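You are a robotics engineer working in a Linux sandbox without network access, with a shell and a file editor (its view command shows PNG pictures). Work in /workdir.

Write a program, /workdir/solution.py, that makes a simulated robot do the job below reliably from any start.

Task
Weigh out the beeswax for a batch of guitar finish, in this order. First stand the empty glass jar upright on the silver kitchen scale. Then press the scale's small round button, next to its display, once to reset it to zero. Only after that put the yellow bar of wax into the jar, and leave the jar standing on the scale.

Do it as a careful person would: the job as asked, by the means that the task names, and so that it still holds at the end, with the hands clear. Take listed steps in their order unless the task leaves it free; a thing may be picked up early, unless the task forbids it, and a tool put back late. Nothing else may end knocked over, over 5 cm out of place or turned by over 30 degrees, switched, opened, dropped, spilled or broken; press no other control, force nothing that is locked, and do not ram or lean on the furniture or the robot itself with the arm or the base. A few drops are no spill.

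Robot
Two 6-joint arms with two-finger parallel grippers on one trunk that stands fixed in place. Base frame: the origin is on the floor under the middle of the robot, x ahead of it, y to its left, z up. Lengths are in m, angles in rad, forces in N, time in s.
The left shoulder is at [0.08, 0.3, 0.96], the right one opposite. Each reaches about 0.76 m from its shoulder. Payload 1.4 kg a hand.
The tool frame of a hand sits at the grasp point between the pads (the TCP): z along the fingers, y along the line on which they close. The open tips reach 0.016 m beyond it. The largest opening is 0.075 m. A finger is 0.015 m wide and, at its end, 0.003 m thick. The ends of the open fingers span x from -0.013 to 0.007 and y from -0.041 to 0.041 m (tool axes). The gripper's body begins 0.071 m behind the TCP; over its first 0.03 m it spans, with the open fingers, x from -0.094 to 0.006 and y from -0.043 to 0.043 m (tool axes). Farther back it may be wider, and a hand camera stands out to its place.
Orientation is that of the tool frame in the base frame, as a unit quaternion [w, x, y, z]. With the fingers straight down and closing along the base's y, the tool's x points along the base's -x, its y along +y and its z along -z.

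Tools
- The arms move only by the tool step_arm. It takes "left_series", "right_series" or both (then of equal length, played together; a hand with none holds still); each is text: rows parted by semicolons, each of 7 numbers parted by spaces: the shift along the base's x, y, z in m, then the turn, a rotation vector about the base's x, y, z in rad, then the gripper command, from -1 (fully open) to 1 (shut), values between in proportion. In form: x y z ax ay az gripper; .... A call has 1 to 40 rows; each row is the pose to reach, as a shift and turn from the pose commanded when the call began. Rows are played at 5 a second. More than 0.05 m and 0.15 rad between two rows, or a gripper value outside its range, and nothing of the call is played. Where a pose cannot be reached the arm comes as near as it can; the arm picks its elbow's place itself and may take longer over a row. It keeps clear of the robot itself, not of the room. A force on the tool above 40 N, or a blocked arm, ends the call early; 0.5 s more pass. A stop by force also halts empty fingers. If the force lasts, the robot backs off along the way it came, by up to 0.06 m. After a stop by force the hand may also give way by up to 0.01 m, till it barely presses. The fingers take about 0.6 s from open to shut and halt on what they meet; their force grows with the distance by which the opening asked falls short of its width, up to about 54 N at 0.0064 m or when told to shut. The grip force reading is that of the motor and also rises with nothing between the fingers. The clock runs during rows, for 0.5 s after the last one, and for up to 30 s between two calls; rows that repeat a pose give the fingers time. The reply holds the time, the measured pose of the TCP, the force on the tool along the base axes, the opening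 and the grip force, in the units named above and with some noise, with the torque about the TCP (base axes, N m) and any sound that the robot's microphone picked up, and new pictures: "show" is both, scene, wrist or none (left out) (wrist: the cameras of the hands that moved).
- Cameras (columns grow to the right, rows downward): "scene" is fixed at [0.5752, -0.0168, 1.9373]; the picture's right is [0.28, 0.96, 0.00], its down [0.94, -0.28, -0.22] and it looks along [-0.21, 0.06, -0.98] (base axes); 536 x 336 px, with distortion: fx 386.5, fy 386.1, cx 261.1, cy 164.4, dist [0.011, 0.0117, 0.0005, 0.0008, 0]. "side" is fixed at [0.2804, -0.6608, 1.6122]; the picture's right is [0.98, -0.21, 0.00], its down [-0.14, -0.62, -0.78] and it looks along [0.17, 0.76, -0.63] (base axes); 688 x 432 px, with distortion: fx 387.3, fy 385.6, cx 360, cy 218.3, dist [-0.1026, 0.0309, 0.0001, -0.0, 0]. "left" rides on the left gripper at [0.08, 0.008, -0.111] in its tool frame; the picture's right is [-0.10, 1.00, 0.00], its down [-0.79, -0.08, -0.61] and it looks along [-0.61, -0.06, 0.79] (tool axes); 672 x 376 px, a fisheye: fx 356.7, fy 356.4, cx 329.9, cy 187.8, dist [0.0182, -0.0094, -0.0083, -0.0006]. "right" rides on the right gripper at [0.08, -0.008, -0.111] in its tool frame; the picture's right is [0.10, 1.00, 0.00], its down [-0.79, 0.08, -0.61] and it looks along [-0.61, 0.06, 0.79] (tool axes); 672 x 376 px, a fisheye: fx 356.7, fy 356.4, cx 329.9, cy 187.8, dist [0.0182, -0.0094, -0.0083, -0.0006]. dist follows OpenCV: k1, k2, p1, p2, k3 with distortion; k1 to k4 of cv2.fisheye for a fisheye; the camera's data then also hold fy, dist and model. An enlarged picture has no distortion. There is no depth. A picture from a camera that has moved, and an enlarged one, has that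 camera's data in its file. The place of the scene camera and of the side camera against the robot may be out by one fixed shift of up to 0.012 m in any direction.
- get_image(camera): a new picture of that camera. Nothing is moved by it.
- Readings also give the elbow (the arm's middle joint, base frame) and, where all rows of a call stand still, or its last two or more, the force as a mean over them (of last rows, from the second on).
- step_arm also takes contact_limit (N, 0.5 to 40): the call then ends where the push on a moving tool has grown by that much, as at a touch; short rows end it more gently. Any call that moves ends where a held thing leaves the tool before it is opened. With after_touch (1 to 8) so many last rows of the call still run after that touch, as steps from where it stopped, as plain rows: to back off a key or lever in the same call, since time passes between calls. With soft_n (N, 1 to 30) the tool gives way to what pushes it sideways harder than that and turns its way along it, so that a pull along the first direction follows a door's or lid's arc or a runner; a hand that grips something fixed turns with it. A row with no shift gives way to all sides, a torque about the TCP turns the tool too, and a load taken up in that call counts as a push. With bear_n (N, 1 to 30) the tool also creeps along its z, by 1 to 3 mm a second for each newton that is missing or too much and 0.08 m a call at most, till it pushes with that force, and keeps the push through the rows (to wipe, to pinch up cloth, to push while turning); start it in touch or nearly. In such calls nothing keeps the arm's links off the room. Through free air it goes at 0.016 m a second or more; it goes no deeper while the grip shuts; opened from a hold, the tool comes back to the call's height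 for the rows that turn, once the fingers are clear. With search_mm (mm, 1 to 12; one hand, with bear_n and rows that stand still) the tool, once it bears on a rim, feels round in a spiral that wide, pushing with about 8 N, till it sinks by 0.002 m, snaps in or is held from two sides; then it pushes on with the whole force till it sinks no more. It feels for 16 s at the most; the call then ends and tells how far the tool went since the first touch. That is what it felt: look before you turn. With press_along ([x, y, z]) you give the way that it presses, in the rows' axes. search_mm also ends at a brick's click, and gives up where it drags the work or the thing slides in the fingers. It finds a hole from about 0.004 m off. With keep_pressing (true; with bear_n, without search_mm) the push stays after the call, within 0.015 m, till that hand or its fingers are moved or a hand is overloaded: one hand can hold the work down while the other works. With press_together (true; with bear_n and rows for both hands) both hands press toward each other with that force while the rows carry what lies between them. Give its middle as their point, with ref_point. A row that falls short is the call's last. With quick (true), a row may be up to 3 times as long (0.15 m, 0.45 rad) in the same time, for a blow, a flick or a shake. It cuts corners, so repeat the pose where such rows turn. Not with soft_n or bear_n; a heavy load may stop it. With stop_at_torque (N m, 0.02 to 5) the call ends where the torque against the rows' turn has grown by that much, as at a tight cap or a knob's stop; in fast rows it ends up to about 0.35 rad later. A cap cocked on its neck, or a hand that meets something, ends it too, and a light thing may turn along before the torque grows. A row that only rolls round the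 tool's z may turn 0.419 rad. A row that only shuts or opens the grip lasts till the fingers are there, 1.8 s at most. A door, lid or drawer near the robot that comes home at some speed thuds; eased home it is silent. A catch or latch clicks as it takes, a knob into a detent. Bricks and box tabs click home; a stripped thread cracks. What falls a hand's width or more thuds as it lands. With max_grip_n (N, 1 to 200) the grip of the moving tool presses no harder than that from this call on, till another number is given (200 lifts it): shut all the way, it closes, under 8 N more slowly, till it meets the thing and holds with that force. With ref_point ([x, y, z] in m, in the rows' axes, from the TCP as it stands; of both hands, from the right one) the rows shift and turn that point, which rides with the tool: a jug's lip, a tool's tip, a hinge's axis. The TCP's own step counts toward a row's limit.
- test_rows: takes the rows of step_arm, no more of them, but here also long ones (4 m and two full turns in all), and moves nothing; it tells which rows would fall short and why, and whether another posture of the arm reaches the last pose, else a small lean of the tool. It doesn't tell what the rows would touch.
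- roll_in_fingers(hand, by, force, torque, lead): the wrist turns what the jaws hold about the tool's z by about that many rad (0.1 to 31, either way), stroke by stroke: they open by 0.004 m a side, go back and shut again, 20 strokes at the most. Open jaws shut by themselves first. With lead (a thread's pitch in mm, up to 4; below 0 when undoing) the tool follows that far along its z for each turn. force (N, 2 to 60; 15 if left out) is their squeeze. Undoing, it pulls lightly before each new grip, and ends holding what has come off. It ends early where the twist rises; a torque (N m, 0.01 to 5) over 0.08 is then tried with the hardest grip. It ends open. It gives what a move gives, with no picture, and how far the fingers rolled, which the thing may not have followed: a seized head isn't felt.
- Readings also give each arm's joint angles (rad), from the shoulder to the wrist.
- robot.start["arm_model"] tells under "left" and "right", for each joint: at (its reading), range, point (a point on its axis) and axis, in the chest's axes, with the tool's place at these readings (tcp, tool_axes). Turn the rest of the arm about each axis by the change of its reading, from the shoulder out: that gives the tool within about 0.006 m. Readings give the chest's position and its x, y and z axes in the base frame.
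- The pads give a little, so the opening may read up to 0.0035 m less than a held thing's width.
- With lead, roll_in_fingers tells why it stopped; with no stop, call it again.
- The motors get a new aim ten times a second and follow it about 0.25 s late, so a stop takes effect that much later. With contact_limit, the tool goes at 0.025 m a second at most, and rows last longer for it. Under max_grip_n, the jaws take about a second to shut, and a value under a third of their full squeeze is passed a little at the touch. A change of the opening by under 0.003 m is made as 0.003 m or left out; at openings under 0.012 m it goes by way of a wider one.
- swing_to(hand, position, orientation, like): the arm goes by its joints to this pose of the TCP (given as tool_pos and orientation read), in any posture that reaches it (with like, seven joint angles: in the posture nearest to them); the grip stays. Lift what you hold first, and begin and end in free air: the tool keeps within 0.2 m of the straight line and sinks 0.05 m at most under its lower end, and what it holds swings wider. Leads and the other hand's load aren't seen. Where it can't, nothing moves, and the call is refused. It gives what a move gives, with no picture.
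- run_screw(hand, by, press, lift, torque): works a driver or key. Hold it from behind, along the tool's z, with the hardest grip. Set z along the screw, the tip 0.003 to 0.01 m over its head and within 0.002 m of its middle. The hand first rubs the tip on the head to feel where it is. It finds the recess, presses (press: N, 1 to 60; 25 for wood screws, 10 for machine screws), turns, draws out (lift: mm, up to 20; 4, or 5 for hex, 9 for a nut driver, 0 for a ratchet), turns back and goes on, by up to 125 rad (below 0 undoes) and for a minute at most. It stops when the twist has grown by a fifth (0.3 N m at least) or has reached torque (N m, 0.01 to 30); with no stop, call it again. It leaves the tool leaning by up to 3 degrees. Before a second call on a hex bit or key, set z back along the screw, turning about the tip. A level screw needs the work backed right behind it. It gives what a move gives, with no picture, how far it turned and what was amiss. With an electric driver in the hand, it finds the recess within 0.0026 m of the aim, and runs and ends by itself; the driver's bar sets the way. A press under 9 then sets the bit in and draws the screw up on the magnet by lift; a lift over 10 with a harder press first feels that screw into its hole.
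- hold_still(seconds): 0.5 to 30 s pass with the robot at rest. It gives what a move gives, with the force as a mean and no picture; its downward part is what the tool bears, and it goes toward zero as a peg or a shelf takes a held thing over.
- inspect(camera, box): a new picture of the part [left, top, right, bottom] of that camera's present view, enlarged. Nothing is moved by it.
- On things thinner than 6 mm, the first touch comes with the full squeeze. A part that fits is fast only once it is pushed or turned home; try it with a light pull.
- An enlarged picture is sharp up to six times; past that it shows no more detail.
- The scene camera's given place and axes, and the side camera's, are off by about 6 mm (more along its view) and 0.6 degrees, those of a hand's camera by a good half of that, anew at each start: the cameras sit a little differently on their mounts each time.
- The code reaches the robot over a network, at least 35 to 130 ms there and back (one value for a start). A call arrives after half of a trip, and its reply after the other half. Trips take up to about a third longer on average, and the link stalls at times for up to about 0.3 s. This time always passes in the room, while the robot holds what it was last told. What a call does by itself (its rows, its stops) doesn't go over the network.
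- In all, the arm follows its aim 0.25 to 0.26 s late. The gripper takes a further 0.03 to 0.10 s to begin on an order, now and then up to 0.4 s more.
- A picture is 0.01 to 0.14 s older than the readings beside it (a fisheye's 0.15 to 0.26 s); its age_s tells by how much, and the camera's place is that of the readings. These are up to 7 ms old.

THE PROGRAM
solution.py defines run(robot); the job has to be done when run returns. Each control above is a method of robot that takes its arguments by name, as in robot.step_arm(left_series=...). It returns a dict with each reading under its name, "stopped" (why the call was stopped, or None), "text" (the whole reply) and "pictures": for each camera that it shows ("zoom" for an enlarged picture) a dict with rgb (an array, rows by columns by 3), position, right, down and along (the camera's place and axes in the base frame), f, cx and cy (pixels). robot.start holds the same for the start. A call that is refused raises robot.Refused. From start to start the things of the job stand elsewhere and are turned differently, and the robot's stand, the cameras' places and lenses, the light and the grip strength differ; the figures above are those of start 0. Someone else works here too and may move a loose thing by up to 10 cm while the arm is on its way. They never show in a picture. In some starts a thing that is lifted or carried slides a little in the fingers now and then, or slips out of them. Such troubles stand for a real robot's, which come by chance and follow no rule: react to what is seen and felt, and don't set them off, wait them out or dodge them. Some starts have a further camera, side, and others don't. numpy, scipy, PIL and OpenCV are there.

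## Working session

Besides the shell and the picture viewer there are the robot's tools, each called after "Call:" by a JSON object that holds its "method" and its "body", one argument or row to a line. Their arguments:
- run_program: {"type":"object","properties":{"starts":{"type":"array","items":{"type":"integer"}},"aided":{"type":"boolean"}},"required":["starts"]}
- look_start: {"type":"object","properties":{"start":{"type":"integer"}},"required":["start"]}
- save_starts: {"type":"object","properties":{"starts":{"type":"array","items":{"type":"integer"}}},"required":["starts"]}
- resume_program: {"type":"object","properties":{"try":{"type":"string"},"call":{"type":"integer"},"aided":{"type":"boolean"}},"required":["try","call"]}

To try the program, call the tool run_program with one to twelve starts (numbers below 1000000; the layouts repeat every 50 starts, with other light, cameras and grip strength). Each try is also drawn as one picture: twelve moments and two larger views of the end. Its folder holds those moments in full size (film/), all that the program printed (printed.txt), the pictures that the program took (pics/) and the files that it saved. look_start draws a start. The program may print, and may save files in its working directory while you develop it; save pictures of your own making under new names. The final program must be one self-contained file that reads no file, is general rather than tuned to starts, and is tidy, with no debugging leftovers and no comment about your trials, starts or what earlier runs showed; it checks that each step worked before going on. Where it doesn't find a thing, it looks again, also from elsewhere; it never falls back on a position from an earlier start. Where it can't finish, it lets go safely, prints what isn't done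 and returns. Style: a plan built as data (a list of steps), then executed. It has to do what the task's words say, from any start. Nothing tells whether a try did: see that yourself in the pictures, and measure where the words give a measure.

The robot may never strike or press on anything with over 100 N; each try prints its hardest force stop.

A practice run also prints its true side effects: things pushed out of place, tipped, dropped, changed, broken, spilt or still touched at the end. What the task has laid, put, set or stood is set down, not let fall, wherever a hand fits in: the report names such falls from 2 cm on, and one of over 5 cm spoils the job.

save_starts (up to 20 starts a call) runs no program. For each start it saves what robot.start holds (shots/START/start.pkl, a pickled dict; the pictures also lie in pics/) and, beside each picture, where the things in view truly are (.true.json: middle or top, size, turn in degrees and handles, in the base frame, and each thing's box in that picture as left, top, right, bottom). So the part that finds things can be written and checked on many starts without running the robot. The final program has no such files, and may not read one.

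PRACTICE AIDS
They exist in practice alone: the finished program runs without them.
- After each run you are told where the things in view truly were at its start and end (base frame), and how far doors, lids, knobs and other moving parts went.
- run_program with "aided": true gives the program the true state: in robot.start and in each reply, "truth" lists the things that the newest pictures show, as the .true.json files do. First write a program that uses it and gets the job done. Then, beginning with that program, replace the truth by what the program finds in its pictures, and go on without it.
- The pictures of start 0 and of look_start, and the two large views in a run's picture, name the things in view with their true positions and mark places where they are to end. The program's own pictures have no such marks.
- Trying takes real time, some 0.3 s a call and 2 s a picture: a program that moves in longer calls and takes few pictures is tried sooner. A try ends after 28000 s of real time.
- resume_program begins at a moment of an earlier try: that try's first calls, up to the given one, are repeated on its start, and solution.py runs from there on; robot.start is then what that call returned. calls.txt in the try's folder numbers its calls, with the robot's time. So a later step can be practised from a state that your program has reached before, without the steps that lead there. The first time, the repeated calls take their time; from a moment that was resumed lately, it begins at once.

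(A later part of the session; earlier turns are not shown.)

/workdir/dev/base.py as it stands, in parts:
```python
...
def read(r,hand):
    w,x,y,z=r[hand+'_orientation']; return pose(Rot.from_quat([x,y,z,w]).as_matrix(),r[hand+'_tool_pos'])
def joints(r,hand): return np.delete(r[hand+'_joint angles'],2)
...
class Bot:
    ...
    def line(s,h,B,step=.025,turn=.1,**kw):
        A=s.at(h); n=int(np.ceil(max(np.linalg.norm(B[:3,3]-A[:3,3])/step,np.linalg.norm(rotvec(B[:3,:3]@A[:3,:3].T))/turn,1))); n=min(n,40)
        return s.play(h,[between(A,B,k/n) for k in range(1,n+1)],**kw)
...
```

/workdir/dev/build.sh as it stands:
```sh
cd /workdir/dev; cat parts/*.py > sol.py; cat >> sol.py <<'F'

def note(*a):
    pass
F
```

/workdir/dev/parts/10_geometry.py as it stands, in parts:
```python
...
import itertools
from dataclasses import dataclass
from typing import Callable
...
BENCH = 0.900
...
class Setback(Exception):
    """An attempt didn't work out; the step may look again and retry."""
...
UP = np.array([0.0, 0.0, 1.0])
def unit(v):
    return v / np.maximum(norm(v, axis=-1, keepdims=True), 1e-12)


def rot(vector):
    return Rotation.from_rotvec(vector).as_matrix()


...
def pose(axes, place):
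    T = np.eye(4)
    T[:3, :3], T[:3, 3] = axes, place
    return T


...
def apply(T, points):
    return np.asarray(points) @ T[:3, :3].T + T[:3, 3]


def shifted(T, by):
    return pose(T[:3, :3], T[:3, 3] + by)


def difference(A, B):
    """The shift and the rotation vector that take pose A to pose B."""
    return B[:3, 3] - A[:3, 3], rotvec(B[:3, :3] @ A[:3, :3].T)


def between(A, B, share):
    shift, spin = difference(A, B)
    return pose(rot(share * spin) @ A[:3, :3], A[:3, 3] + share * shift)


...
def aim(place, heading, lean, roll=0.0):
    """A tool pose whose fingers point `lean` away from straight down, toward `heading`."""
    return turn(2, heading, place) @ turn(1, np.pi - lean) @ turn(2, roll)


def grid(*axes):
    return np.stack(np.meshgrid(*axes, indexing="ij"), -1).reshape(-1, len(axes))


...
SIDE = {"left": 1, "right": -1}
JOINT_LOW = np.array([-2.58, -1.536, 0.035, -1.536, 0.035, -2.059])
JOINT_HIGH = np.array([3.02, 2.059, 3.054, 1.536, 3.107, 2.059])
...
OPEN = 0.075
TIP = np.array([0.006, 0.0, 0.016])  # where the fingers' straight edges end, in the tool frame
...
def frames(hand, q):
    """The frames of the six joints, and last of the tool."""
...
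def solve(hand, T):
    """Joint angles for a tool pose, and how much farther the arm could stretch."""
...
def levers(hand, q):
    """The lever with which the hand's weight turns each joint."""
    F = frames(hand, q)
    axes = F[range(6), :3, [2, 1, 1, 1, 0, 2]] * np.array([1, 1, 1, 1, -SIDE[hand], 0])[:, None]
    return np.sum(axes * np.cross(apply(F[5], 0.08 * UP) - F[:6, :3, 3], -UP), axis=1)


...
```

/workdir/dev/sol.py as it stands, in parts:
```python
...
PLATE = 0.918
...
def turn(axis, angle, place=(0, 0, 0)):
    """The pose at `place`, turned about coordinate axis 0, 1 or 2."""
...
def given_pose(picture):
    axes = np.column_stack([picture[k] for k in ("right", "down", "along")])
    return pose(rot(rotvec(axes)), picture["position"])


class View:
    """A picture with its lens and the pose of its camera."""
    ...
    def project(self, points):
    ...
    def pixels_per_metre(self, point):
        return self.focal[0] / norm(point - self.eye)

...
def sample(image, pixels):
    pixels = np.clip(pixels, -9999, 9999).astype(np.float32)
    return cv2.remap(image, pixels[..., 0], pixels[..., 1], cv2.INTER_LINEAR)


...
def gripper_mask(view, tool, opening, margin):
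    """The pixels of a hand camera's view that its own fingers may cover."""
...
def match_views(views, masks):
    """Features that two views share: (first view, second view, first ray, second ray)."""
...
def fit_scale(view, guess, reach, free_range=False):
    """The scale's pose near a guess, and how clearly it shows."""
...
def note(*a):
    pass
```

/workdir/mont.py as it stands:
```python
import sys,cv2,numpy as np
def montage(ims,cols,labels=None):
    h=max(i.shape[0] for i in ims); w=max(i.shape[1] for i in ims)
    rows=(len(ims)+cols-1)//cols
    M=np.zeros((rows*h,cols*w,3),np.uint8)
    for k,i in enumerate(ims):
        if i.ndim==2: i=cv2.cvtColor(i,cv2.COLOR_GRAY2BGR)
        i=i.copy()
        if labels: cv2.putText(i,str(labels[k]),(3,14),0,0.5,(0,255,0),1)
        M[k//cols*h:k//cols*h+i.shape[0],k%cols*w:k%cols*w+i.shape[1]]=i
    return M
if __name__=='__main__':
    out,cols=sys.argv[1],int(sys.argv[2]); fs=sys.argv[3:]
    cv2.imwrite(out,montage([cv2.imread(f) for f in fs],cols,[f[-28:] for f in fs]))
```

```bash
cd /workdir/dev && cat > parts/50_rig.py <<'E'
# ------------------------------------------------------------------------------ the robot

BRISK, GENTLE = np.array([0.03, 0.09]), np.array([0.005, 0.04])  # shift and turn per row


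def divide(path, pace):
    """Poses along a path (a function of the share from 0 to 1), one row's pace apart at most."""
    for count in itertools.count(1):
        poses = [path(share) for share in np.linspace(0, 1, count + 1)]
        if all((norm(difference(A, B), axis=1) <= pace).all() for A, B in zip(poses, poses[1:])):
            return poses[1:]


def straight(A, B, pace):
    return divide(lambda share: between(A, B, share), pace)


def by_joints(hand, A, B):
    a, b = solve(hand, A)[0], solve(hand, B)[0]
    return divide(lambda share: frames(hand, a + share * (b - a))[-1], BRISK)


class Rig:
    """The arms and cameras, addressed by their true poses."""

    def __init__(self, robot):
        self.robot, self.reply = robot, robot.start
        self.cameras = robot.start["pictures"]
        self.fixed = [name for name in self.cameras if name not in SIDE]
        self.ordered = {hand: read_pose(self.reply, hand) for hand in SIDE}
        self.jaws = {hand: self.opening(hand) for hand in SIDE}
        self.model = Calibration({hand: inv(self.ordered[hand]) @ given_pose(self.cameras[hand]) for hand in SIDE})

    def at(self, hand):
        return self.model.true_pose(hand, read_pose(self.reply, hand))

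    def opening(self, hand):
        return self.reply[f"{hand}_grip_width"]

    def play(self, orders, **options):
        """Play lists of ordered poses, one for each hand that moves."""
        length = max(map(len, orders.values()))
        for first in range(0, length, 40):
            series, ends = {}, {}
            for hand, poses in orders.items():
                part = (poses + poses[-1:] * length)[first:min(first + 40, length)]
                grip = np.clip(1 - 2 * self.jaws[hand] / OPEN, -1, 1)
                rows = [np.append(difference(self.ordered[hand], T), grip) for T in part]
                series[f"{hand}_series"] = ";".join(" ".join(f"{v:.5f}" for v in row) for row in rows)
                ends[hand] = part[-1]
            self.reply = self.robot.step_arm(**series, **options)
            trouble = self.reply["stopped"] or next((key for key in self.reply if "out of reach" in key), None)
            note("call", self.reply["text"])
            if trouble:
                self.ordered.update({hand: read_pose(self.reply, hand) for hand in orders})
                raise Setback(f"a move ended early ({trouble})")
            self.ordered.update(ends)

    def follow(self, paths, **options):
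        self.play({hand: [self.model.read_pose(hand, T) for T in path] for hand, path in paths.items()}, **options)

    def settle(self, hand, goal, within=0.001):
        """Order more and more until the soft joints have really got there."""
        for _ in range(6):
            shift, spin = difference(self.at(hand), goal)
            note("settle", shift * 1000, np.degrees(spin))
            if norm(shift) < within and norm(spin) < 15 * within:
                return
            order = self.ordered[hand]
            self.play({hand: [pose(rot(0.8 * spin) @ order[:3, :3], order[:3, 3] + 0.8 * shift)]})

    def enlarge(self, camera, box):
        return self.robot.inspect(camera=camera, box=[int(v) for v in box])["pictures"]["zoom"]

    def close_up(self, camera, point, radius):
        """An enlarged picture of what lies around a point, or None where that is out of view."""
        lens = self.cameras[camera]
        view = View(lens, self.at(camera) @ self.model.mount(camera) if camera in SIDE
                    else self.model.camera_pose(camera, lens))
        middle, half = view.project(point), radius * view.pixels_per_metre(point)
        low, high = np.maximum(middle - half, 0), np.minimum(middle + half, view.size)
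        return self.enlarge(camera, [*low, *high]) if (high - low > half).all() else None


E
cp parts/30_calib.py old_calib.py
cat > parts/30_calib.py <<'E'
# ------------------------------------------------------------------------------ self-calibration

SAG = np.array([0.0, 0.015, 0.015, 0.04, 0.04, 0.0])  # each joint's give per metre of lever
OPEN_TIPS = TIP + [[0, -OPEN / 2, 0], [0, OPEN / 2, 0]]


class Calibration:
    """Converts between what the robot reads and where its hands and cameras truly are.

    Each camera's errors are its turn, its shift and, on an arm, the offsets of the six joints.
    """

    def __init__(self, mounts, errors=()):
        self.mounts, self.errors = mounts, defaultdict(lambda: np.zeros(12), errors)

    def _bend(self, hand, T, sign):
        q = solve(hand, T)[0]
        return frames(hand, q + sign * (self.errors[hand][6:] + SAG * levers(hand, q)))[-1]

    def true_pose(self, hand, read):
        return self._bend(hand, read, 1)

    def read_pose(self, hand, true):
        return self._bend(hand, true, -1)

    def _seat(self, camera):
        return pose(rot(self.errors[camera][:3]), self.errors[camera][3:6])

    def mount(self, hand):
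        return self.mounts[hand] @ self._seat(hand)

    def camera_pose(self, camera, picture):
        if camera in SIDE:
            return self.true_pose(camera, given_pose(picture) @ inv(self.mounts[camera])) @ self.mount(camera)
        return given_pose(picture) @ self._seat(camera)

    def slack(self, hand, true):
        """How far inside the arm's range a pose is; 0.1 m of stretch count as 1 rad."""
        q, stretch = solve(hand, true)
        both = np.array([q, q - self.errors[hand][6:]])
        return min((both - JOINT_LOW).min(), (JOINT_HIGH - both).min(), 10 * stretch)


E
sed -n '/^def gripper_mask/,/^def match_views/p' old_calib.py | head -n -1 >> parts/30_calib.py
sed -i 's/^from dataclasses import dataclass/from collections import defaultdict\nfrom dataclasses import dataclass/' parts/10_geometry.py
sh build.sh
cat > ../solution.py <<'E'
import sys; sys.path.insert(0,'/workdir/dev')
import sol,pickle
from sol import *
SURVEY=[(0.36, 0.21, 1.11, -1.2, 0.8, -1.5),(0.49, 0.32, 1.1, -0.8, 1.0, -1.4),(0.52, 0.23, 1.1, -0.5, 0.9, -1.4),(.45,.18,1.08,-.4,.45,0),(0.4, 0.2, 1.09, 0.8, 0.9, 0.6),(0.5, 0.2, 1.09, 0.6, 0.9, 0.7),(0.33, 0.26, 1.13, 0.2, 0.8, 1.5),(0.52, 0.34, 1.11, -0.5, 0.7, 1.4),(0.5, 0.31, 1.13, -0.7, 0.9, 1.2),(.36,.28,1.08,-.3,.55,0)]
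PARK=(.2,.42,1.08,.7,.35,0)
def mk(h,c): s=SIDE[h]; return aim([c[0],s*c[1],c[2]],s*c[3],c[4],s*c[5])
np.set_printoptions(precision=1,suppress=True,linewidth=200)
def run(robot):
    f=open('log.txt','w'); sol.note=lambda *a:print(*a,file=f,flush=True)
    g=Rig(robot); out=dict(start=robot.start,shots=[],views=[],fingers=[])
    def both(c): g.follow({h:by_joints(h,g.at(h),mk(h,c))+[mk(h,c)]*2 for h in SIDE})
    g.follow({h:straight(g.at(h),shifted(g.at(h),UP*max(1.0-g.at(h)[2,3],0)),BRISK) for h in SIDE})
    both(PARK)
    for c in g.fixed:
        for P in grid([.48,.78],[-.25,.05,.35],[BENCH]):
            p=g.close_up(c,P,.17)
            if p: out['shots'].append((c,p))
    for c in g.fixed:
        r=robot.get_image(camera=c); out['views'].append((c,'all',r,r['pictures'][c])); tr={t['name']:t for t in r['truth']}
        for k,n,s in (('scale','kitchen scale',.15),('jar','brush jar',.09),('wax','beeswax bar',.07)):
            if n in tr: out['views'].append((c,k,r,g.close_up(c,np.array(tr[n]['centre']),s)))
    for c in SURVEY:
        both(c)
        for h in SIDE: out['shots'].append((h,g.enlarge(h,[115,0,555,300])))
    for h in SIDE:
        for d in ([.0,0,0],[.01,0,0],[0,.01,0],[0,0,.01],[0,0,0]):
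            T=shifted(mk(h,SURVEY[-1]),d); g.follow({h:[T]}); g.settle(h,T)
    for o in (.075,.045,.025,0):
        g.jaws={h:o for h in SIDE}; g.play({h:[g.ordered[h]]*4 for h in SIDE})
        for h in SIDE: out['fingers'].append((h,g.opening(h),g.enlarge(h,[115,60,555,376])))
    pickle.dump(out,open('log.pkl','wb'))
E
```

```text
(no output)
```

Call:
{"method": "run_program", "body": {
  "starts": [1,5,11,14,15,22,25,28],
  "aided": true
}}

```text
start 1: the program ran to its end; ended at 57 s after 84 calls; force stops 0; side effects: none; picture: runs/007_start1/film.png
truly, at the start (base frame, m): brush jar middle [0.53, 0.27, 0.955], turned 108.0 degrees; kitchen scale middle [0.543, -0.14, 0.909], turned -113.0 degrees; kitchen scale tare button middle [0.442, -0.157, 0.919], slid to -0.0 (shut 0.0, open 0.002); beeswax bar middle [0.487, -0.304, 0.912], turned 176.0 degrees; try square middle [0.662, 0.433, 0.908], turned -88.0 degrees; eraser middle [0.65, 0.3, 0.906], turned -70.0 degrees; pencil middle [0.63, 0.157, 0.904], turned -82.0 degrees
truly, at the end (base frame, m): brush jar middle [0.53, 0.27, 0.955], turned 108.0 degrees; kitchen scale middle [0.543, -0.14, 0.909], turned -113.0 degrees; kitchen scale tare button middle [0.442, -0.157, 0.919], slid to -0.0 (shut 0.0, open 0.002); beeswax bar middle [0.487, -0.304, 0.912], turned 176.0 degrees; try square middle [0.662, 0.433, 0.908], turned -88.0 degrees; eraser middle [0.65, 0.3, 0.906], turned -70.0 degrees; pencil middle [0.63, 0.157, 0.904], turned -82.0 degrees
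truly, parts that move: kitchen scale tare button slides from 0 (shut) to 2 (open) mm: -0 at the start, -0 to -0 on the way, -0 at the end

start 5: the program ran to its end; ended at 76 s after 100 calls; force stops 0; side effects: none; picture: runs/007_start5/film.png
truly, at the start (base frame, m): brush jar middle [0.374, 0.236, 0.955], turned -35.0 degrees; kitchen scale middle [0.441, -0.061, 0.909], turned -57.0 degrees; kitchen scale tare button middle [0.399, -0.154, 0.919], slid to -0.0 (shut 0.0, open 0.002); beeswax bar middle [0.497, -0.352, 0.912], turned -135.0 degrees; try square middle [0.662, 0.433, 0.908], turned -88.0 degrees; eraser middle [0.65, 0.3, 0.906], turned -70.0 degrees; pencil middle [0.63, 0.157, 0.904], turned -82.0 degrees
truly, at the end (base frame, m): brush jar middle [0.374, 0.236, 0.955], turned -35.0 degrees; kitchen scale middle [0.441, -0.061, 0.909], turned -57.0 degrees; kitchen scale tare button middle [0.399, -0.154, 0.919], slid to -0.0 (shut 0.0, open 0.002); beeswax bar middle [0.497, -0.352, 0.912], turned -135.0 degrees; try square middle [0.662, 0.433, 0.908], turned -88.0 degrees; eraser middle [0.65, 0.3, 0.906], turned -70.0 degrees; pencil middle [0.63, 0.157, 0.904], turned -82.0 degrees
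truly, parts that move: kitchen scale tare button slides from 0 (shut) to 2 (open) mm: -0 at the start, -0 to -0 on the way, -0 at the end

start 11: the program ran to its end; ended at 72 s after 90 calls; force stops 0; side effects: none; picture: runs/007_start11/film.png
truly, at the start (base frame, m): brush jar middle [0.508, 0.128, 0.955], turned -56.0 degrees; kitchen scale middle [0.53, -0.141, 0.909], turned -110.0 degrees; kitchen scale tare button middle [0.43, -0.163, 0.919], slid to -0.0 (shut 0.0, open 0.002); beeswax bar middle [0.544, -0.37, 0.912], turned -180.0 degrees; try square middle [0.762, 0.433, 0.908], turned -88.0 degrees; eraser middle [0.75, 0.3, 0.906], turned -70.0 degrees; pencil middle [0.73, 0.157, 0.904], turned -82.0 degrees
truly, at the end (base frame, m): brush jar middle [0.508, 0.128, 0.955], turned -56.0 degrees; kitchen scale middle [0.53, -0.141, 0.909], turned -110.0 degrees; kitchen scale tare button middle [0.43, -0.163, 0.919], slid to -0.0 (shut 0.0, open 0.002); beeswax bar middle [0.544, -0.37, 0.912], turned -180.0 degrees; try square middle [0.762, 0.433, 0.908], turned -88.0 degrees; pencil middle [0.73, 0.157, 0.904], turned -82.0 degrees; eraser middle [0.75, 0.3, 0.906], turned -70.0 degrees
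truly, parts that move: kitchen scale tare button slides from 0 (shut) to 2 (open) mm: -0 at the start, -0 to -0 on the way, -0 at the end

start 14: the program ran to its end; ended at 64 s after 87 calls; force stops 0; side effects: none; picture: runs/007_start14/film.png
truly, at the start (base frame, m): brush jar middle [0.552, 0.167, 0.955], turned -51.0 degrees; kitchen scale middle [0.668, -0.021, 0.909], turned -88.0 degrees; kitchen scale tare button middle [0.584, -0.079, 0.919], slid to -0.0 (shut 0.0, open 0.002); beeswax bar middle [0.445, -0.208, 0.912], turned -155.0 degrees; pencil middle [0.73, 0.257, 0.904], turned -82.0 degrees
truly, at the end (base frame, m): brush jar middle [0.552, 0.167, 0.955], turned -51.0 degrees; kitchen scale middle [0.668, -0.021, 0.909], turned -88.0 degrees; kitchen scale tare button middle [0.584, -0.079, 0.919], slid to -0.0 (shut 0.0, open 0.002); beeswax bar middle [0.445, -0.208, 0.912], turned -155.0 degrees; pencil middle [0.73, 0.257, 0.904], turned -82.0 degrees; eraser middle [0.75, 0.4, 0.906], turned -70.0 degrees
truly, parts that move: kitchen scale tare button slides from 0 (shut) to 2 (open) mm: -0 at the start, -0 to -0 on the way, -0 at the end

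start 15: the program ran to its end; ended at 64 s after 86 calls; force stops 0; side effects: none; picture: runs/007_start15/film.png
truly, at the start (base frame, m): brush jar middle [0.635, 0.254, 0.955], turned -43.0 degrees; kitchen scale middle [0.575, 0.028, 0.909], turned -113.0 degrees; kitchen scale tare button middle [0.474, 0.011, 0.919], slid to -0.0 (shut 0.0, open 0.002); beeswax bar middle [0.713, -0.2, 0.912], turned -125.0 degrees; pencil middle [0.78, 0.207, 0.904], turned -82.0 degrees; try square middle [0.812, 0.483, 0.908], turned -88.0 degrees; eraser middle [0.8, 0.35, 0.906], turned -70.0 degrees
truly, at the end (base frame, m): brush jar middle [0.635, 0.254, 0.955], turned -43.0 degrees; kitchen scale middle [0.575, 0.028, 0.909], turned -113.0 degrees; kitchen scale tare button middle [0.474, 0.011, 0.919], slid to -0.0 (shut 0.0, open 0.002); beeswax bar middle [0.713, -0.2, 0.912], turned -125.0 degrees
truly, parts that move: kitchen scale tare button slides from 0 (shut) to 2 (open) mm: -0 at the start, -0 to -0 on the way, -0 at the end

start 22: the program ran to its end; ended at 73 s after 96 calls; force stops 0; side effects: none; picture: runs/007_start22/film.png
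truly, at the start (base frame, m): brush jar middle [0.579, 0.342, 0.955], turned 50.0 degrees; kitchen scale middle [0.552, 0.073, 0.909], turned -92.0 degrees; kitchen scale tare button middle [0.464, 0.021, 0.919], slid to -0.0 (shut 0.0, open 0.002); beeswax bar middle [0.481, -0.196, 0.912], turned -55.0 degrees; pencil middle [0.73, 0.257, 0.904], turned -82.0 degrees
truly, at the end (base frame, m): brush jar middle [0.579, 0.342, 0.955], turned 50.0 degrees; kitchen scale middle [0.552, 0.073, 0.909], turned -92.0 degrees; kitchen scale tare button middle [0.464, 0.021, 0.919], slid to -0.0 (shut 0.0, open 0.002); beeswax bar middle [0.481, -0.196, 0.912], turned -55.0 degrees; pencil middle [0.73, 0.257, 0.904], turned -82.0 degrees; eraser middle [0.75, 0.4, 0.906], turned -70.0 degrees
truly, parts that move: kitchen scale tare button slides from 0 (shut) to 2 (open) mm: -0 at the start, -0 to -0 on the way, -0 at the end

start 25: the program ran to its end; ended at 69 s after 89 calls; force stops 0; side effects: none; picture: runs/007_start25/film.png
truly, at the start (base frame, m): brush jar middle [0.676, 0.224, 0.955], turned -92.0 degrees; kitchen scale middle [0.593, -0.047, 0.909], turned -88.0 degrees; kitchen scale tare button middle [0.509, -0.105, 0.919], slid to -0.0 (shut 0.0, open 0.002); beeswax bar middle [0.5, -0.231, 0.912], turned -39.0 degrees; try square middle [0.812, 0.383, 0.908], turned -88.0 degrees; eraser middle [0.8, 0.25, 0.906], turned -70.0 degrees; pencil middle [0.78, 0.107, 0.904], turned -82.0 degrees
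truly, at the end (base frame, m): brush jar middle [0.676, 0.224, 0.955], turned -92.0 degrees; kitchen scale middle [0.593, -0.047, 0.909], turned -88.0 degrees; kitchen scale tare button middle [0.509, -0.105, 0.919], slid to -0.0 (shut 0.0, open 0.002); beeswax bar middle [0.5, -0.231, 0.912], turned -39.0 degrees; try square middle [0.812, 0.383, 0.908], turned -88.0 degrees
truly, parts that move: kitchen scale tare button slides from 0 (shut) to 2 (open) mm: -0 at the start, -0 to -0 on the way, -0 at the end

start 28: the program ran to its end; ended at 60 s after 83 calls; force stops 0; side effects: none; picture: runs/007_start28/film.png
truly, at the start (base frame, m): brush jar middle [0.5, 0.265, 0.955], turned -17.0 degrees; kitchen scale middle [0.608, -0.044, 0.909], turned -83.0 degrees; kitchen scale tare button middle [0.53, -0.11, 0.919], slid to -0.0 (shut 0.0, open 0.002); beeswax bar middle [0.648, -0.286, 0.912], turned -89.0 degrees; pencil middle [0.73, 0.207, 0.904], turned -82.0 degrees; try square middle [0.762, 0.483, 0.908], turned -88.0 degrees
truly, at the end (base frame, m): brush jar middle [0.5, 0.265, 0.955], turned -17.0 degrees; kitchen scale middle [0.608, -0.044, 0.909], turned -83.0 degrees; kitchen scale tare button middle [0.53, -0.11, 0.919], slid to -0.0 (shut 0.0, open 0.002); beeswax bar middle [0.648, -0.286, 0.912], turned -89.0 degrees; pencil middle [0.73, 0.207, 0.904], turned -82.0 degrees; eraser middle [0.75, 0.35, 0.906], turned -70.0 degrees; try square middle [0.762, 0.483, 0.908], turned -88.0 degrees
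truly, parts that move: kitchen scale tare button slides from 0 (shut) to 2 (open) mm: -0 at the start, -0 to -0 on the way, -0 at the end
```

```bash
cd /workdir/dev && grep settle ../runs/007_start5/log.txt | head -50; cat > t7.py <<'E'
import sys; sys.path.insert(0,'/workdir')
import sol,pickle,time,os
from sol import *
from mont import montage
np.set_printoptions(linewidth=200,suppress=True,precision=1)
N=[1,5,11,14,15,22,25,28]
def load(n):
    D=pickle.load(open(f'/workdir/runs/007_start{n}/log.pkl','rb')); st=D['start']
    D['mounts']={h:inv(read_pose(st,h))@given_pose(st['pictures'][h]) for h in SIDE}
    return D
def truth(r): return {t['name']:t for t in r['truth']}
def true_scale(r):
    s=truth(r)['kitchen scale']; return turn(2,np.radians(s['yaw']+90),[*s['centre'][:2],PLATE])
def show(ims,cols,scale=1,labels=None,name='a'):
    cv2.imwrite(f'/workdir/view/{name}.png',montage([cv2.resize(np.ascontiguousarray(i[...,::-1] if i.ndim==3 else i),None,fx=scale,fy=scale,interpolation=cv2.INTER_AREA) for i in ims],cols,labels))
def dots(im,uv,col=(0,0,255),r=1):
    for u,w in np.reshape(uv,(-1,2)): cv2.circle(im,(int(np.clip(u,-999,9999)*16),int(np.clip(w,-999,9999)*16)),int(16*r),col,-1,cv2.LINE_AA,4)
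    return im
E
python - <<'E'
from t7 import *
D=load(15)
show([p['rgb'] for c,p in D['shots'] if c=='right']+[p['rgb'] for h,o,p in D['fingers'] if h=='left']+[D['shots'][1][1]['rgb']],5,.57)
E
```

```text
settle [-2.5  0.2 -0. ] [-0.   0.1  0.2]
settle [-0.3 -0.1  0.5] [-0.  -0.   0.1]
settle [ 3.7 -0.8  2.1] [ 0.  -0.3  0.1]
settle [-1.2  0.  -0.7] [-0.   0.1  0.1]
settle [-1.   0.2 -0.8] [-0.1  0.1 -0.2]
settle [-0.8  0.4 -0.7] [ 0.  -0.  -0.1]
settle [-0.3  0.4  0.8] [-0.1 -0.2 -0.3]
settle [-1.6  1.5  0.3] [-0.1 -0.  -0.4]
settle [-0.7 -0.4  0.2] [-0.3  0.1 -0.1]
settle [1.4 0.3 2.3] [-0.2  0.1  0.2]
settle [ 0.3 -0.5 -1.2] [ 0.  -0.  -0.1]
settle [ 0.5  0.3 -1.1] [ 0.1 -0.  -0.1]
settle [-0.2  0.2 -1.3] [ 0.   0.1 -0.1]
settle [-0.2 -0.5 -0.5] [ 0.2  0.1 -0.1]
settle [-0.7  0.2  2.1] [ 0.1 -0.8 -0.2]
settle [-0.6  0.2 -0.3] [-0.2 -0.   0.2]
settle [-3.4 -0.5  0.3] [-0.1  0.5 -0.3]
settle [0.8 0.2 1.5] [ 0.1 -0.4 -0.1]
settle [0.8 0.6 1.1] [ 0.  -0.3  0. ]
settle [0.9 0.1 1.1] [ 0.  -0.3  0.1]
settle [0.9 0.3 0.6] [ 0.  -0.3  0.1]
settle [ 0.1 -0.5 -1.3] [0.2 0.5 0.1]
settle [ 4.4 -0.5  2.7] [-0.3 -0.4  0. ]
settle [-2.  -0.6 -0.6] [-0.2  0.1  0.1]
settle [-1.9 -0.3 -0.7] [-0.2  0.1  0.1]
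settle [-1.8  0.2 -0.4] [0.1 0.1 0.2]
settle [-0.  -0.   1.4] [ 0.1 -0.2  0.2]
settle [ 0.1 -0.   0.9] [ 0.1 -0.  -0.1]
settle [-1.7  0.   1.7] [ 0.2 -0.2 -0.3]
settle [-0.  -0.1  0.8] [-0.2 -0.1 -0.2]
settle [ 0.7 -1.   0.6] [0.1 0.5 0.4]
settle [-0.3 -0.5  1.5] [-0.2 -0.   0.2]
settle [0.6 0.6 0.6] [ 0.1 -0.4 -0.1]
settle [-0.3  0.5 -0.4] [ 0.  -0.3  0. ]
settle [-1.2 -0.4  1.5] [ 0.1 -0.4 -0.1]
settle [-1.  -0.   1.3] [ 0.1 -0.4 -0.1]
settle [ 0.9 -0.1 -1.2] [-0.1  0.3  0.1]
settle [ 0.9 -0.2 -1.1] [-0.1  0.3  0.1]
settle [ 0.8  0.1 -0.4] [-0.1  0.2  0.1]
```

View /workdir/view/a.png

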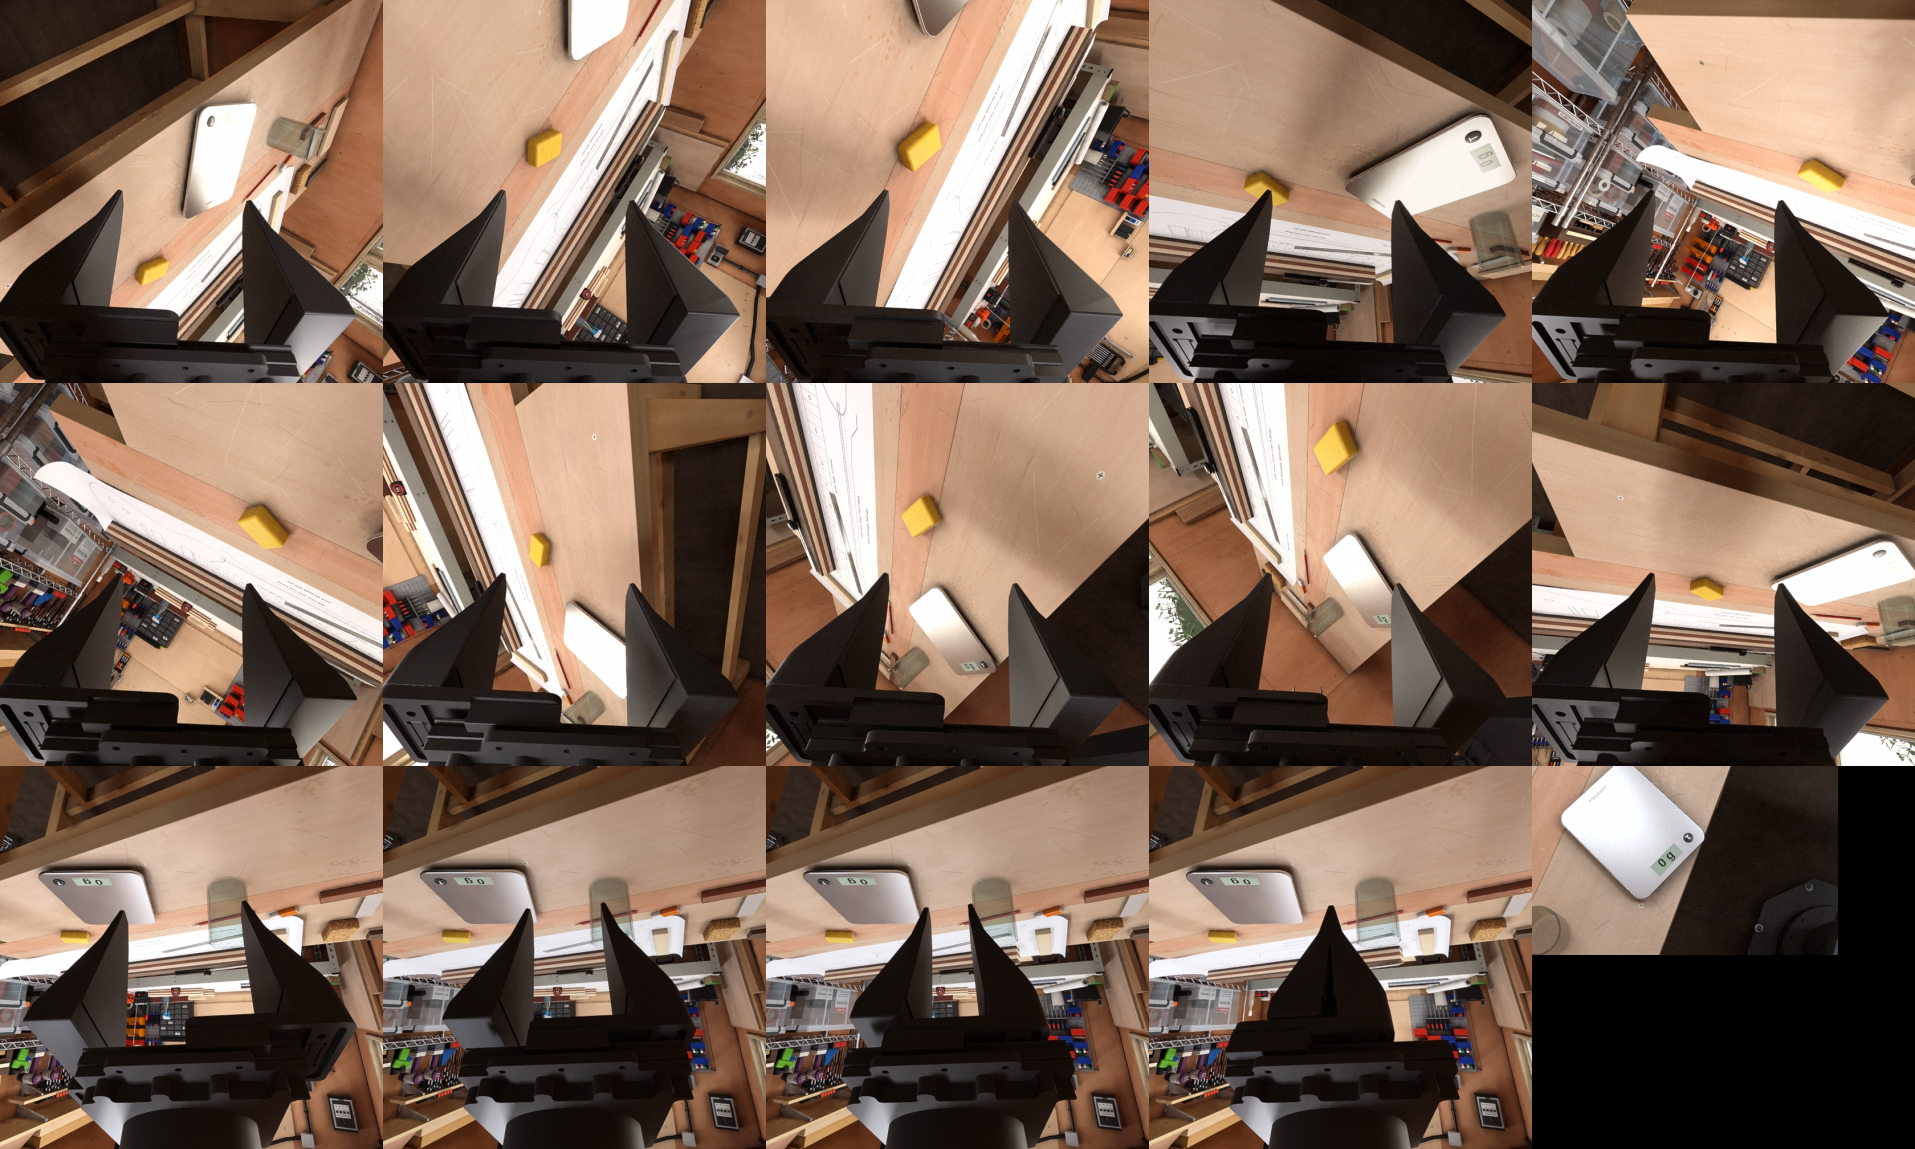

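```bash
cd /workdir/dev && cat > cal2.py <<'E'
from t7 import *
STEP=.001
xs=np.arange(.3,1.0,STEP); ys=np.arange(-.5,.6,STEP)
G=grid(xs,ys,[BENCH]).reshape(len(xs),len(ys),3)
def overhead(view,mask):
    at=view.project(G)
    g=cv2.cvtColor(view.rgb,cv2.COLOR_RGB2GRAY).astype(np.float32)
    ok=(sample((~mask).astype(np.float32),at)>.99)&(unit(view.eye-G)[...,2]>.3)
    im=np.log(sample(g,at)+30); w=ok.astype(np.float32)
    hp=(im-cv2.GaussianBlur(im*w,(0,0),3)/(cv2.GaussianBlur(w,(0,0),3)+1e-6))*w
    hp=cv2.GaussianBlur(hp,(0,0),.8)
    hp=hp/np.sqrt(cv2.GaussianBlur(hp*hp,(0,0),4)+.005**2)
    return hp,ok
def bench_matches(views,masks,reach,H=24):
    O=[overhead(v,m) for v,m in zip(views,masks)]; out=[]
    for i,j in itertools.product(range(H+reach,len(xs)-H-reach,32),range(H+reach,len(ys)-H-reach,32)):
        see=[k for k,o in enumerate(O) if o[1][i-H:i+H,j-H:j+H].all()]
        if len(see)<2: continue
        a=see[0]
        for b in see[1:]:
            r=cv2.matchTemplate(O[b][0][i-H-reach:i+H+reach,j-H-reach:j+H+reach],O[a][0][i-H:i+H,j-H:j+H],cv2.TM_CCORR)/np.sum(O[a][0][i-H:i+H,j-H:j+H]**2)
            u,v=np.unravel_index(r.argmax(),r.shape)
            if not(0<u<2*reach and 0<v<2*reach): continue
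            top=r[u,v]; du=(r[u+1,v]-r[u-1,v])/(4*top-2*r[u+1,v]-2*r[u-1,v]); dv=(r[u,v+1]-r[u,v-1])/(4*top-2*r[u,v+1]-2*r[u,v-1])
            r[max(u-5,0):u+6,max(v-5,0):v+6]=0
            if r.max()<.7*top and top>.15:
                P=G[i,j]; Q=P+STEP*np.array([u+du-reach,v+dv-reach,0])
                out.append((a,b,apply(inv(views[a].T),P),apply(inv(views[b].T),Q),P,top))
    return [np.array(c) for c in zip(*out)]
exec(open('/workdir/dev/old_calib.py').read().split('def match_views')[1].split('def calibrate_arms')[0].join(['def match_views','']))
LIK={'hand':np.array([.006]*3+[.004]*3+[.012]*3+[.05,.04,.05]),'fixed':np.array([.01]*3+[.008,.008,.015])}
def calibrate(D,tipw=0,verbose=False):
    shots,mounts=D['shots'],D['mounts']; names=list(dict.fromkeys(c for c,_ in shots)); L=[LIK['hand' if c in SIDE else 'fixed'] for c in names]; cuts=np.cumsum([len(l) for l in L])
    model=lambda x:Calibration(mounts,{c:e*l for c,e,l in zip(names,np.split(x,cuts[:-1]),L)})
    raw=[View(p,np.eye(4)) for c,p in shots]
    masks=[gripper_mask(v,inv(mounts[c]),OPEN,.005) if c in SIDE else np.zeros(v.rgb.shape[:2],bool) for v,(c,p) in zip(raw,shots)]
    t=time.time()
    first,second,ra,rb=match_views(raw,[m if c in SIDE else ~m for m,(c,p) in zip(masks,shots)]); t1=time.time()
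    def poses(x): m=model(x); return np.array([m.camera_pose(c,p) for c,p in shots])
    def gaps(T):
        a=np.einsum("nij,nj->ni",T[first,:3,:3],ra); b=np.einsum("nij,nj->ni",T[second,:3,:3],rb)
        base=unit(T[second,:3,3]-T[first,:3,3]); pa,pb=np.cross(base,a),np.cross(base,b)
        return 400*np.sum(pa*b,1)/np.sqrt(np.sum(pa**2+pb**2,1))
    rob=lambda g,t:np.sign(g)*np.sqrt(np.log1p((g/t)**2))
    x=np.zeros(cuts[-1])
    for tol in (8,1): x=least_squares(lambda x:np.concatenate([rob(gaps(poses(x)),tol),x]),x,ftol=1e-3,max_nfev=15).x
    t2=time.time(); x0=x
    def land(T,k,r): d=np.einsum("nij,nj->ni",T[k,:3,:3],r); return T[k,:2,3]+d[:,:2]*((BENCH-T[k,2,3])/d[:,2])[:,None]
    for reach,tols in ((36,(10,3,1)),(12,(.6,))):
        A,B,pa,pb,P,top=bench_matches([View(p,T) for (c,p),T in zip(shots,poses(x))],masks,reach)
        off=lambda T:1000*(land(T,A,pa)-land(T,B,pb))
        def res(x,tol):
            T=poses(x); o=off(T); n=norm(o,axis=1,keepdims=True)+1e-9
            return np.concatenate([(o/n*rob(n,tol)).ravel(),EPI*rob(gaps(T),1),x])
        for tol in tols: x=least_squares(res,x,args=(tol,),ftol=1e-4,max_nfev=15).x
        e=norm(off(poses(x)),axis=1)
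        if verbose: print('  matches',len(A),'med %.2f'%np.median(e),'per view',np.bincount(B[e<1.5],minlength=len(shots)),'gaps %.2f'%np.median(abs(gaps(poses(x)))),len(first))
    if verbose: print('  times',t1-t,t2-t1,time.time()-t2)
    return model(x),model(x0),(A,B,pa,pb,P,e)
EPI=.2
if __name__=='__main__':
    for n in N:
        D=load(n); m,m0,M=calibrate(D,verbose=True); S=true_scale(D['start']); pickle.dump((dict(m.errors),M),open(f'c7_{n}.pkl','wb'))
        for c in m.errors: e=m.errors[c]; print('   ',c,np.degrees(e[:3]),1000*e[3:6],np.degrees(e[6:]),np.degrees(m0.errors[c][6:]))
        o=[]
        for c,k,r,p in D['views']:
            if k=='scale': T,q=fit_scale(View(p,m.camera_pose(c,p)),S,.02); d,w=difference(S,T); o.append(f'{c} {d*1000} {np.degrees(w[2]):.1f} q{q:.2f}')
        print(n,' | '.join(o),flush=True)
E
time python cal2.py
```

```text
  matches 684 med 0.80 per view [ 0  8  8  3  8 13 16 54 35  8 27 20 37 42  0  0  0  4 16 11 13 12  0  0 19 12 14 13 13  9 30 28] gaps 0.87 2275
  matches 1235 med 0.92 per view [ 0  6 10  2 10 12 18 58 48 26 40 26 64 75  0  0  0  0 27 44 33 32  0  0 38 38 39 34 27  7 50 44] gaps 0.91 2275
  times 6.739258527755737 2.499751091003418 17.14848518371582
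    scene [ 0.1 -0.4 -0.6] [-4.8  1.9 -3.5] [] []
    side [ 0.  -0.2 -0.4] [-2.   2.6 12.1] [] []
    left [-0.   0.2  0.2] [ 0.4 -1.8 -0.5] [-0.8 -0.5  0.5  3.1 -0.5  0.7] [-0.8  0.5  1.   2.3 -0.4  0.9]
    right [-0.3  0.2  0.1] [ 1.5 -1.9 -1.4] [ 0.1 -0.2 -0.5  2.5 -0.4  0.5] [ 0.4  0.4 -0.   2.  -0.5  0.7]
1 scene [-9.1  3.9  0. ] 0.9 q0.58 | side [-8.6  3.5  0. ] 0.6 q0.66
  matches 756 med 1.02 per view [ 0  7  9 32 41 29 11 25 16 42  0  0  0  0 20  7 11 28  0  0 24 38 12 27 20 36 10 29] gaps 0.66 2375
  matches 1103 med 1.08 per view [ 0  6 11 38 52 35  8 31 36 58  0  0  0  0 35 14 24 38  0  0 13 51 29 44 25 43 33 38] gaps 0.67 2375
  times 6.179364204406738 2.2887122631073 18.313398361206055
    scene [-0.4 -0.1 -1. ] [ 5.5 -8.4 10.1] [] []
    side [-0.4 -1.1 -0.9] [17.7  0.9  9.6] [] []
    left [-0.1  0.1 -0. ] [4.1 2.1 9.3] [-1.6 -0.3  0.7  3.4 -1.2  1.9] [-1.4 -0.2  1.2  3.  -1.2  2.3]
    right [-0.   0.  -0.1] [ 3.9  3.8 -2.1] [ 0.3 -0.6  0.1  0.3 -2.1 -1.8] [ 0.7 -0.5 -0.6  1.1 -2.  -1.6]
5 scene [-5.9  5.1  0. ] 1.1 q0.55 | side [-6.9  5.5  0. ] 1.5 q0.72
  matches 725 med 0.86 per view [ 0  2  8  5 23 25 25 24 29 29 14 22  3  3 14  6 23 28  8 19  0  0  6 39 21 44 22 30 16 24] gaps 0.75 2156
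  matches 1222 med 0.85 per view [ 0  3  9  3 31 32 29 30 38 37 59 54  0  0  9  1 30 46 26 41  0  0 27 54 36 55 54 44 38 53] gaps 0.76 2156
  times 6.2542150020599365 2.127206802368164 18.36117649078369
    scene [-0.1  0.3 -1. ] [ 5.6 12.1 -2.7] [] []
    side [-0.1 -1.2 -0.8] [32.6  4.6  3. ] [] []
    left [-0.2  0.3  0.2] [ 3.3 -2.4  4.6] [-1.3 -0.8  0.3  1.7  1.6 -1.6] [-0.8 -0.2  1.2  0.7  1.5 -1.3]
    right [0.  0.2 0.1] [ 2.1 -0.2 -2. ] [ 1.2 -0.4 -1.  -1.7 -1.1 -0.5] [ 1.4  0.1 -0.2 -2.3 -1.  -0.3]
11 scene [ 5.9 14.7  0. ] 1.5 q0.68 | side [ 5.6 14.3  0. ] 1.4 q0.67
  matches 987 med 0.73 per view [ 0 29 26  0  1  0 46 30 26 37 30 28 25 43  0  0 13  5 32 48 18 42  0  1 14 54 25 39 17 16 29 44] gaps 0.80 2397
  matches 1292 med 0.73 per view [ 0 30 33  0  1  2 48 39 20 41 37 28 48 64  0  0 27  0 40 59 26 46  0  3 21 62 18 50 39 16 45 61] gaps 0.78 2397
  times 5.168997526168823 2.256404399871826 16.419616222381592
    scene [-0.2 -0.3 -0.9] [-6.   5.9 -3. ] [] []
    side [ 0.2 -0.6 -0.5] [10.2  7.2 -0.7] [] []
    left [-0.2  0.1  0.1] [-0.6 -5.3  8.9] [-1.2 -0.4 -0.4  1.9  0.3  1.3] [-0.1  0.2 -0.4  1.7  0.1  1.7]
    right [0.  0.1 0. ] [1.8 2.4 0.9] [ 1.1 -0.2 -0.6 -0.4  1.1  0.9] [ 0.6  0.1 -0.2 -0.7  1.2  0.9]
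14 scene [0.2 9.5 0. ] 0.8 q0.61 | side [0.5 8.6 0. ] 0.4 q0.74
  matches 803 med 1.12 per view [ 0  1  0 16 15  6 24 18 12 13 17 10 20 12  5 18  8 11  9 34 30 26  2  0 19 21 30 27 36 24 22  8] gaps 0.78 2046
  matches 1277 med 1.21 per view [ 0  2  0 23 16  5 32 21 24 20 18 14 53 22  0 20 11  5 16 44 47 38  0  0 23 61 37 47 41 29 49 20] gaps 0.82 2046
  times 6.4922096729278564 3.051537275314331 17.22211456298828
    scene [ 0.3  0.5 -0.6] [ 5.3 14.  -2.2] [] []
    side [ 0.  -0.3 -0.5] [10.2  1.6 15.2] [] []
    left [ 0.  -0.1 -0.1] [ 2.6 -5.3 -6.4] [-1.6 -0.4 -0.2  1.3 -2.2 -0.4] [-1.  -0.   0.6  0.6 -2.4 -0.1]
    right [-0.2 -0.1 -0. ] [ 1.5  2.  -1.4] [ 1.  -0.4 -0.6  0.1  1.7  4.9] [ 1.2  0.  -0.1 -0.5  1.7  5. ]
15 scene [-2.1  5.6  0. ] 0.7 q0.59 | side [-2.1  4.5  0. ] 0.6 q0.66
  matches 782 med 1.00 per view [ 0  0  0  8 11 18 28 28 28 34 20 24 26 15  1  4  5  7 10 22 12 19  0  0 13 32 12 34 33 25 11 17] gaps 0.77 2120
  matches 1213 med 0.89 per view [ 0  0  0  3 14 22 25 36 34 29 26 29 46 52  0  0  0  0 21 43 31 41  0  0 23 51 22 66 43 45 32 48] gaps 0.79 2120
  times 7.630630016326904 3.0326192378997803 17.194169998168945
    scene [-0.4 -0.  -2.4] [ 7.5 18.  -5.1] [] []
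    side [ 0.2 -1.3 -1.6] [ 9.8 -3.4 14.5] [] []
    left [0.  0.2 0.2] [-0.9 -0.7  4. ] [-3.2 -0.4  0.3  4.3 -1.6 -1.7] [-2.1  0.4  0.6  3.7 -1.8 -1.2]
    right [-0.1  0.1 -0. ] [3.7 3.1 1.7] [ 2.  -0.3 -0.7 -1.1 -0.9 -1.7] [ 1.7  0.5 -0.  -1.8 -0.7 -1.6]
22 scene [-9.  22.1  0. ] 2.6 q0.61 | side [-8.9 21.   0. ] 2.2 q0.56
  matches 818 med 0.87 per view [ 0 12  6  0  5 19 26 19 35 16 29 16  0 15  1  5 37 31 25 28  0  0 23 24 34 33 35 18 30 20] gaps 0.82 1886
  matches 1287 med 0.94 per view [ 0 13  9  0  7 22 30 22 44 15 57 28  1 26  0  2 60 57 41 47  0  0 39 41 55 47 58 32 56 23] gaps 0.83 1886
  times 5.985260963439941 2.635578155517578 13.290955543518066
    scene [-0.2  0.   1.3] [ 7.7 -1.1  5.5] [] []
    side [-0.   1.2  0.6] [-28.6   1.1   2.2] [] []
    left [-0.3 -0.1  0.1] [-2.7  2.3  4. ] [ 0.9 -0.6  0.1 -0.3 -1.7 -3.6] [ 0.6 -0.8  0.8 -0.6 -1.6 -3.4]
    right [-0.1  0.1  0. ] [2.6 2.6 0.6] [-1.8 -0.6  0.2  3.5  0.6  0.9] [-0.8 -0.  -0.2  3.7  0.6  1. ]
25 scene [ -8.2 -14.2   0. ] -1.5 q0.62 | side [ -7.9 -14.2   0. ] -1.2 q0.61
  matches 919 med 0.83 per view [ 0 11  9  4  7 31 47 32 30 26 35 31 10  0  8  0 26 24 41 32 32  2  1  9 43 22 33 29 24 17 23] gaps 0.50 2548
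  matches 1299 med 0.95 per view [ 0 13 13  5  4 37 57 43 36 33 45 44 31  0  9  0 30 33 45 53 42  0  0 18 52 40 44 35 26 20 32] gaps 0.53 2548
  times 4.776144027709961 2.0505642890930176 16.807968378067017
    scene [0.3 0.5 2.7] [10.  13.8  4.2] [] []
    side [0.1 1.9 1.6] [-18.6  15.5 -11.7] [] []
    left [ 0.1 -0.1 -0.1] [-0.4  2.7  3.5] [ 1.7 -0.4  0.1 -3.2 -2.5  1.4] [ 0.8 -0.5  0.9 -4.2 -2.7  1.9]
    right [-0.3 -0.1 -0.1] [ 1.7 -1.1  4.3] [-2.4 -0.7  0.6  3.2  1.6  1.3] [-0.7 -0.6 -0.8  4.8  1.7  1.4]
28 scene [ -3.  -25.6   0. ] -2.3 q0.59 | side [ -2.5 -26.3   0. ] -2.1 q0.53
real	3m25.561s
user	3m59.984s
sys	0m9.455s
```

```bash
cd /workdir/dev && cat > cal3.py <<'E'
from cal2 import *
from scipy.sparse import lil_matrix
out={}
for n in N:
    D=load(n); E,(A,B,pa,pb,P,e)=pickle.load(open(f'c7_{n}.pkl','rb')); m=Calibration(D['mounts'],E); shots=D['shots']
    T0=np.array([m.camera_pose(c,p) for c,p in shots])
    def land(T,k,r): d=np.einsum("nij,nj->ni",T[k,:3,:3],r); return T[k,:2,3]+d[:,:2]*((BENCH-T[k,2,3])/d[:,2])[:,None]
    o=1000*(land(T0,B,pb)-land(T0,A,pa))
    if n==int(sys.argv[1]):
        ims=[]
        for k,(c,p) in enumerate(shots):
            if (B==k).sum()<25: continue
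            v=View(p,T0[k]); im=sample(v.rgb,v.project(G)); 
            for Q,d in zip(P[B==k],o[B==k]):
                u=np.array([(Q[1]-ys[0])/STEP,(Q[0]-xs[0])/STEP]); cv2.circle(im,tuple(u.astype(int)),4,(0,0,255),-1); cv2.line(im,tuple(u.astype(int)),tuple((u+15*d[::-1]).astype(int)),(0,0,255),2)
            ims.append(im[:,50:1000])
        show(ims[:20],4,.5)
E
python cal3.py 28
```

```text
(no output)
```

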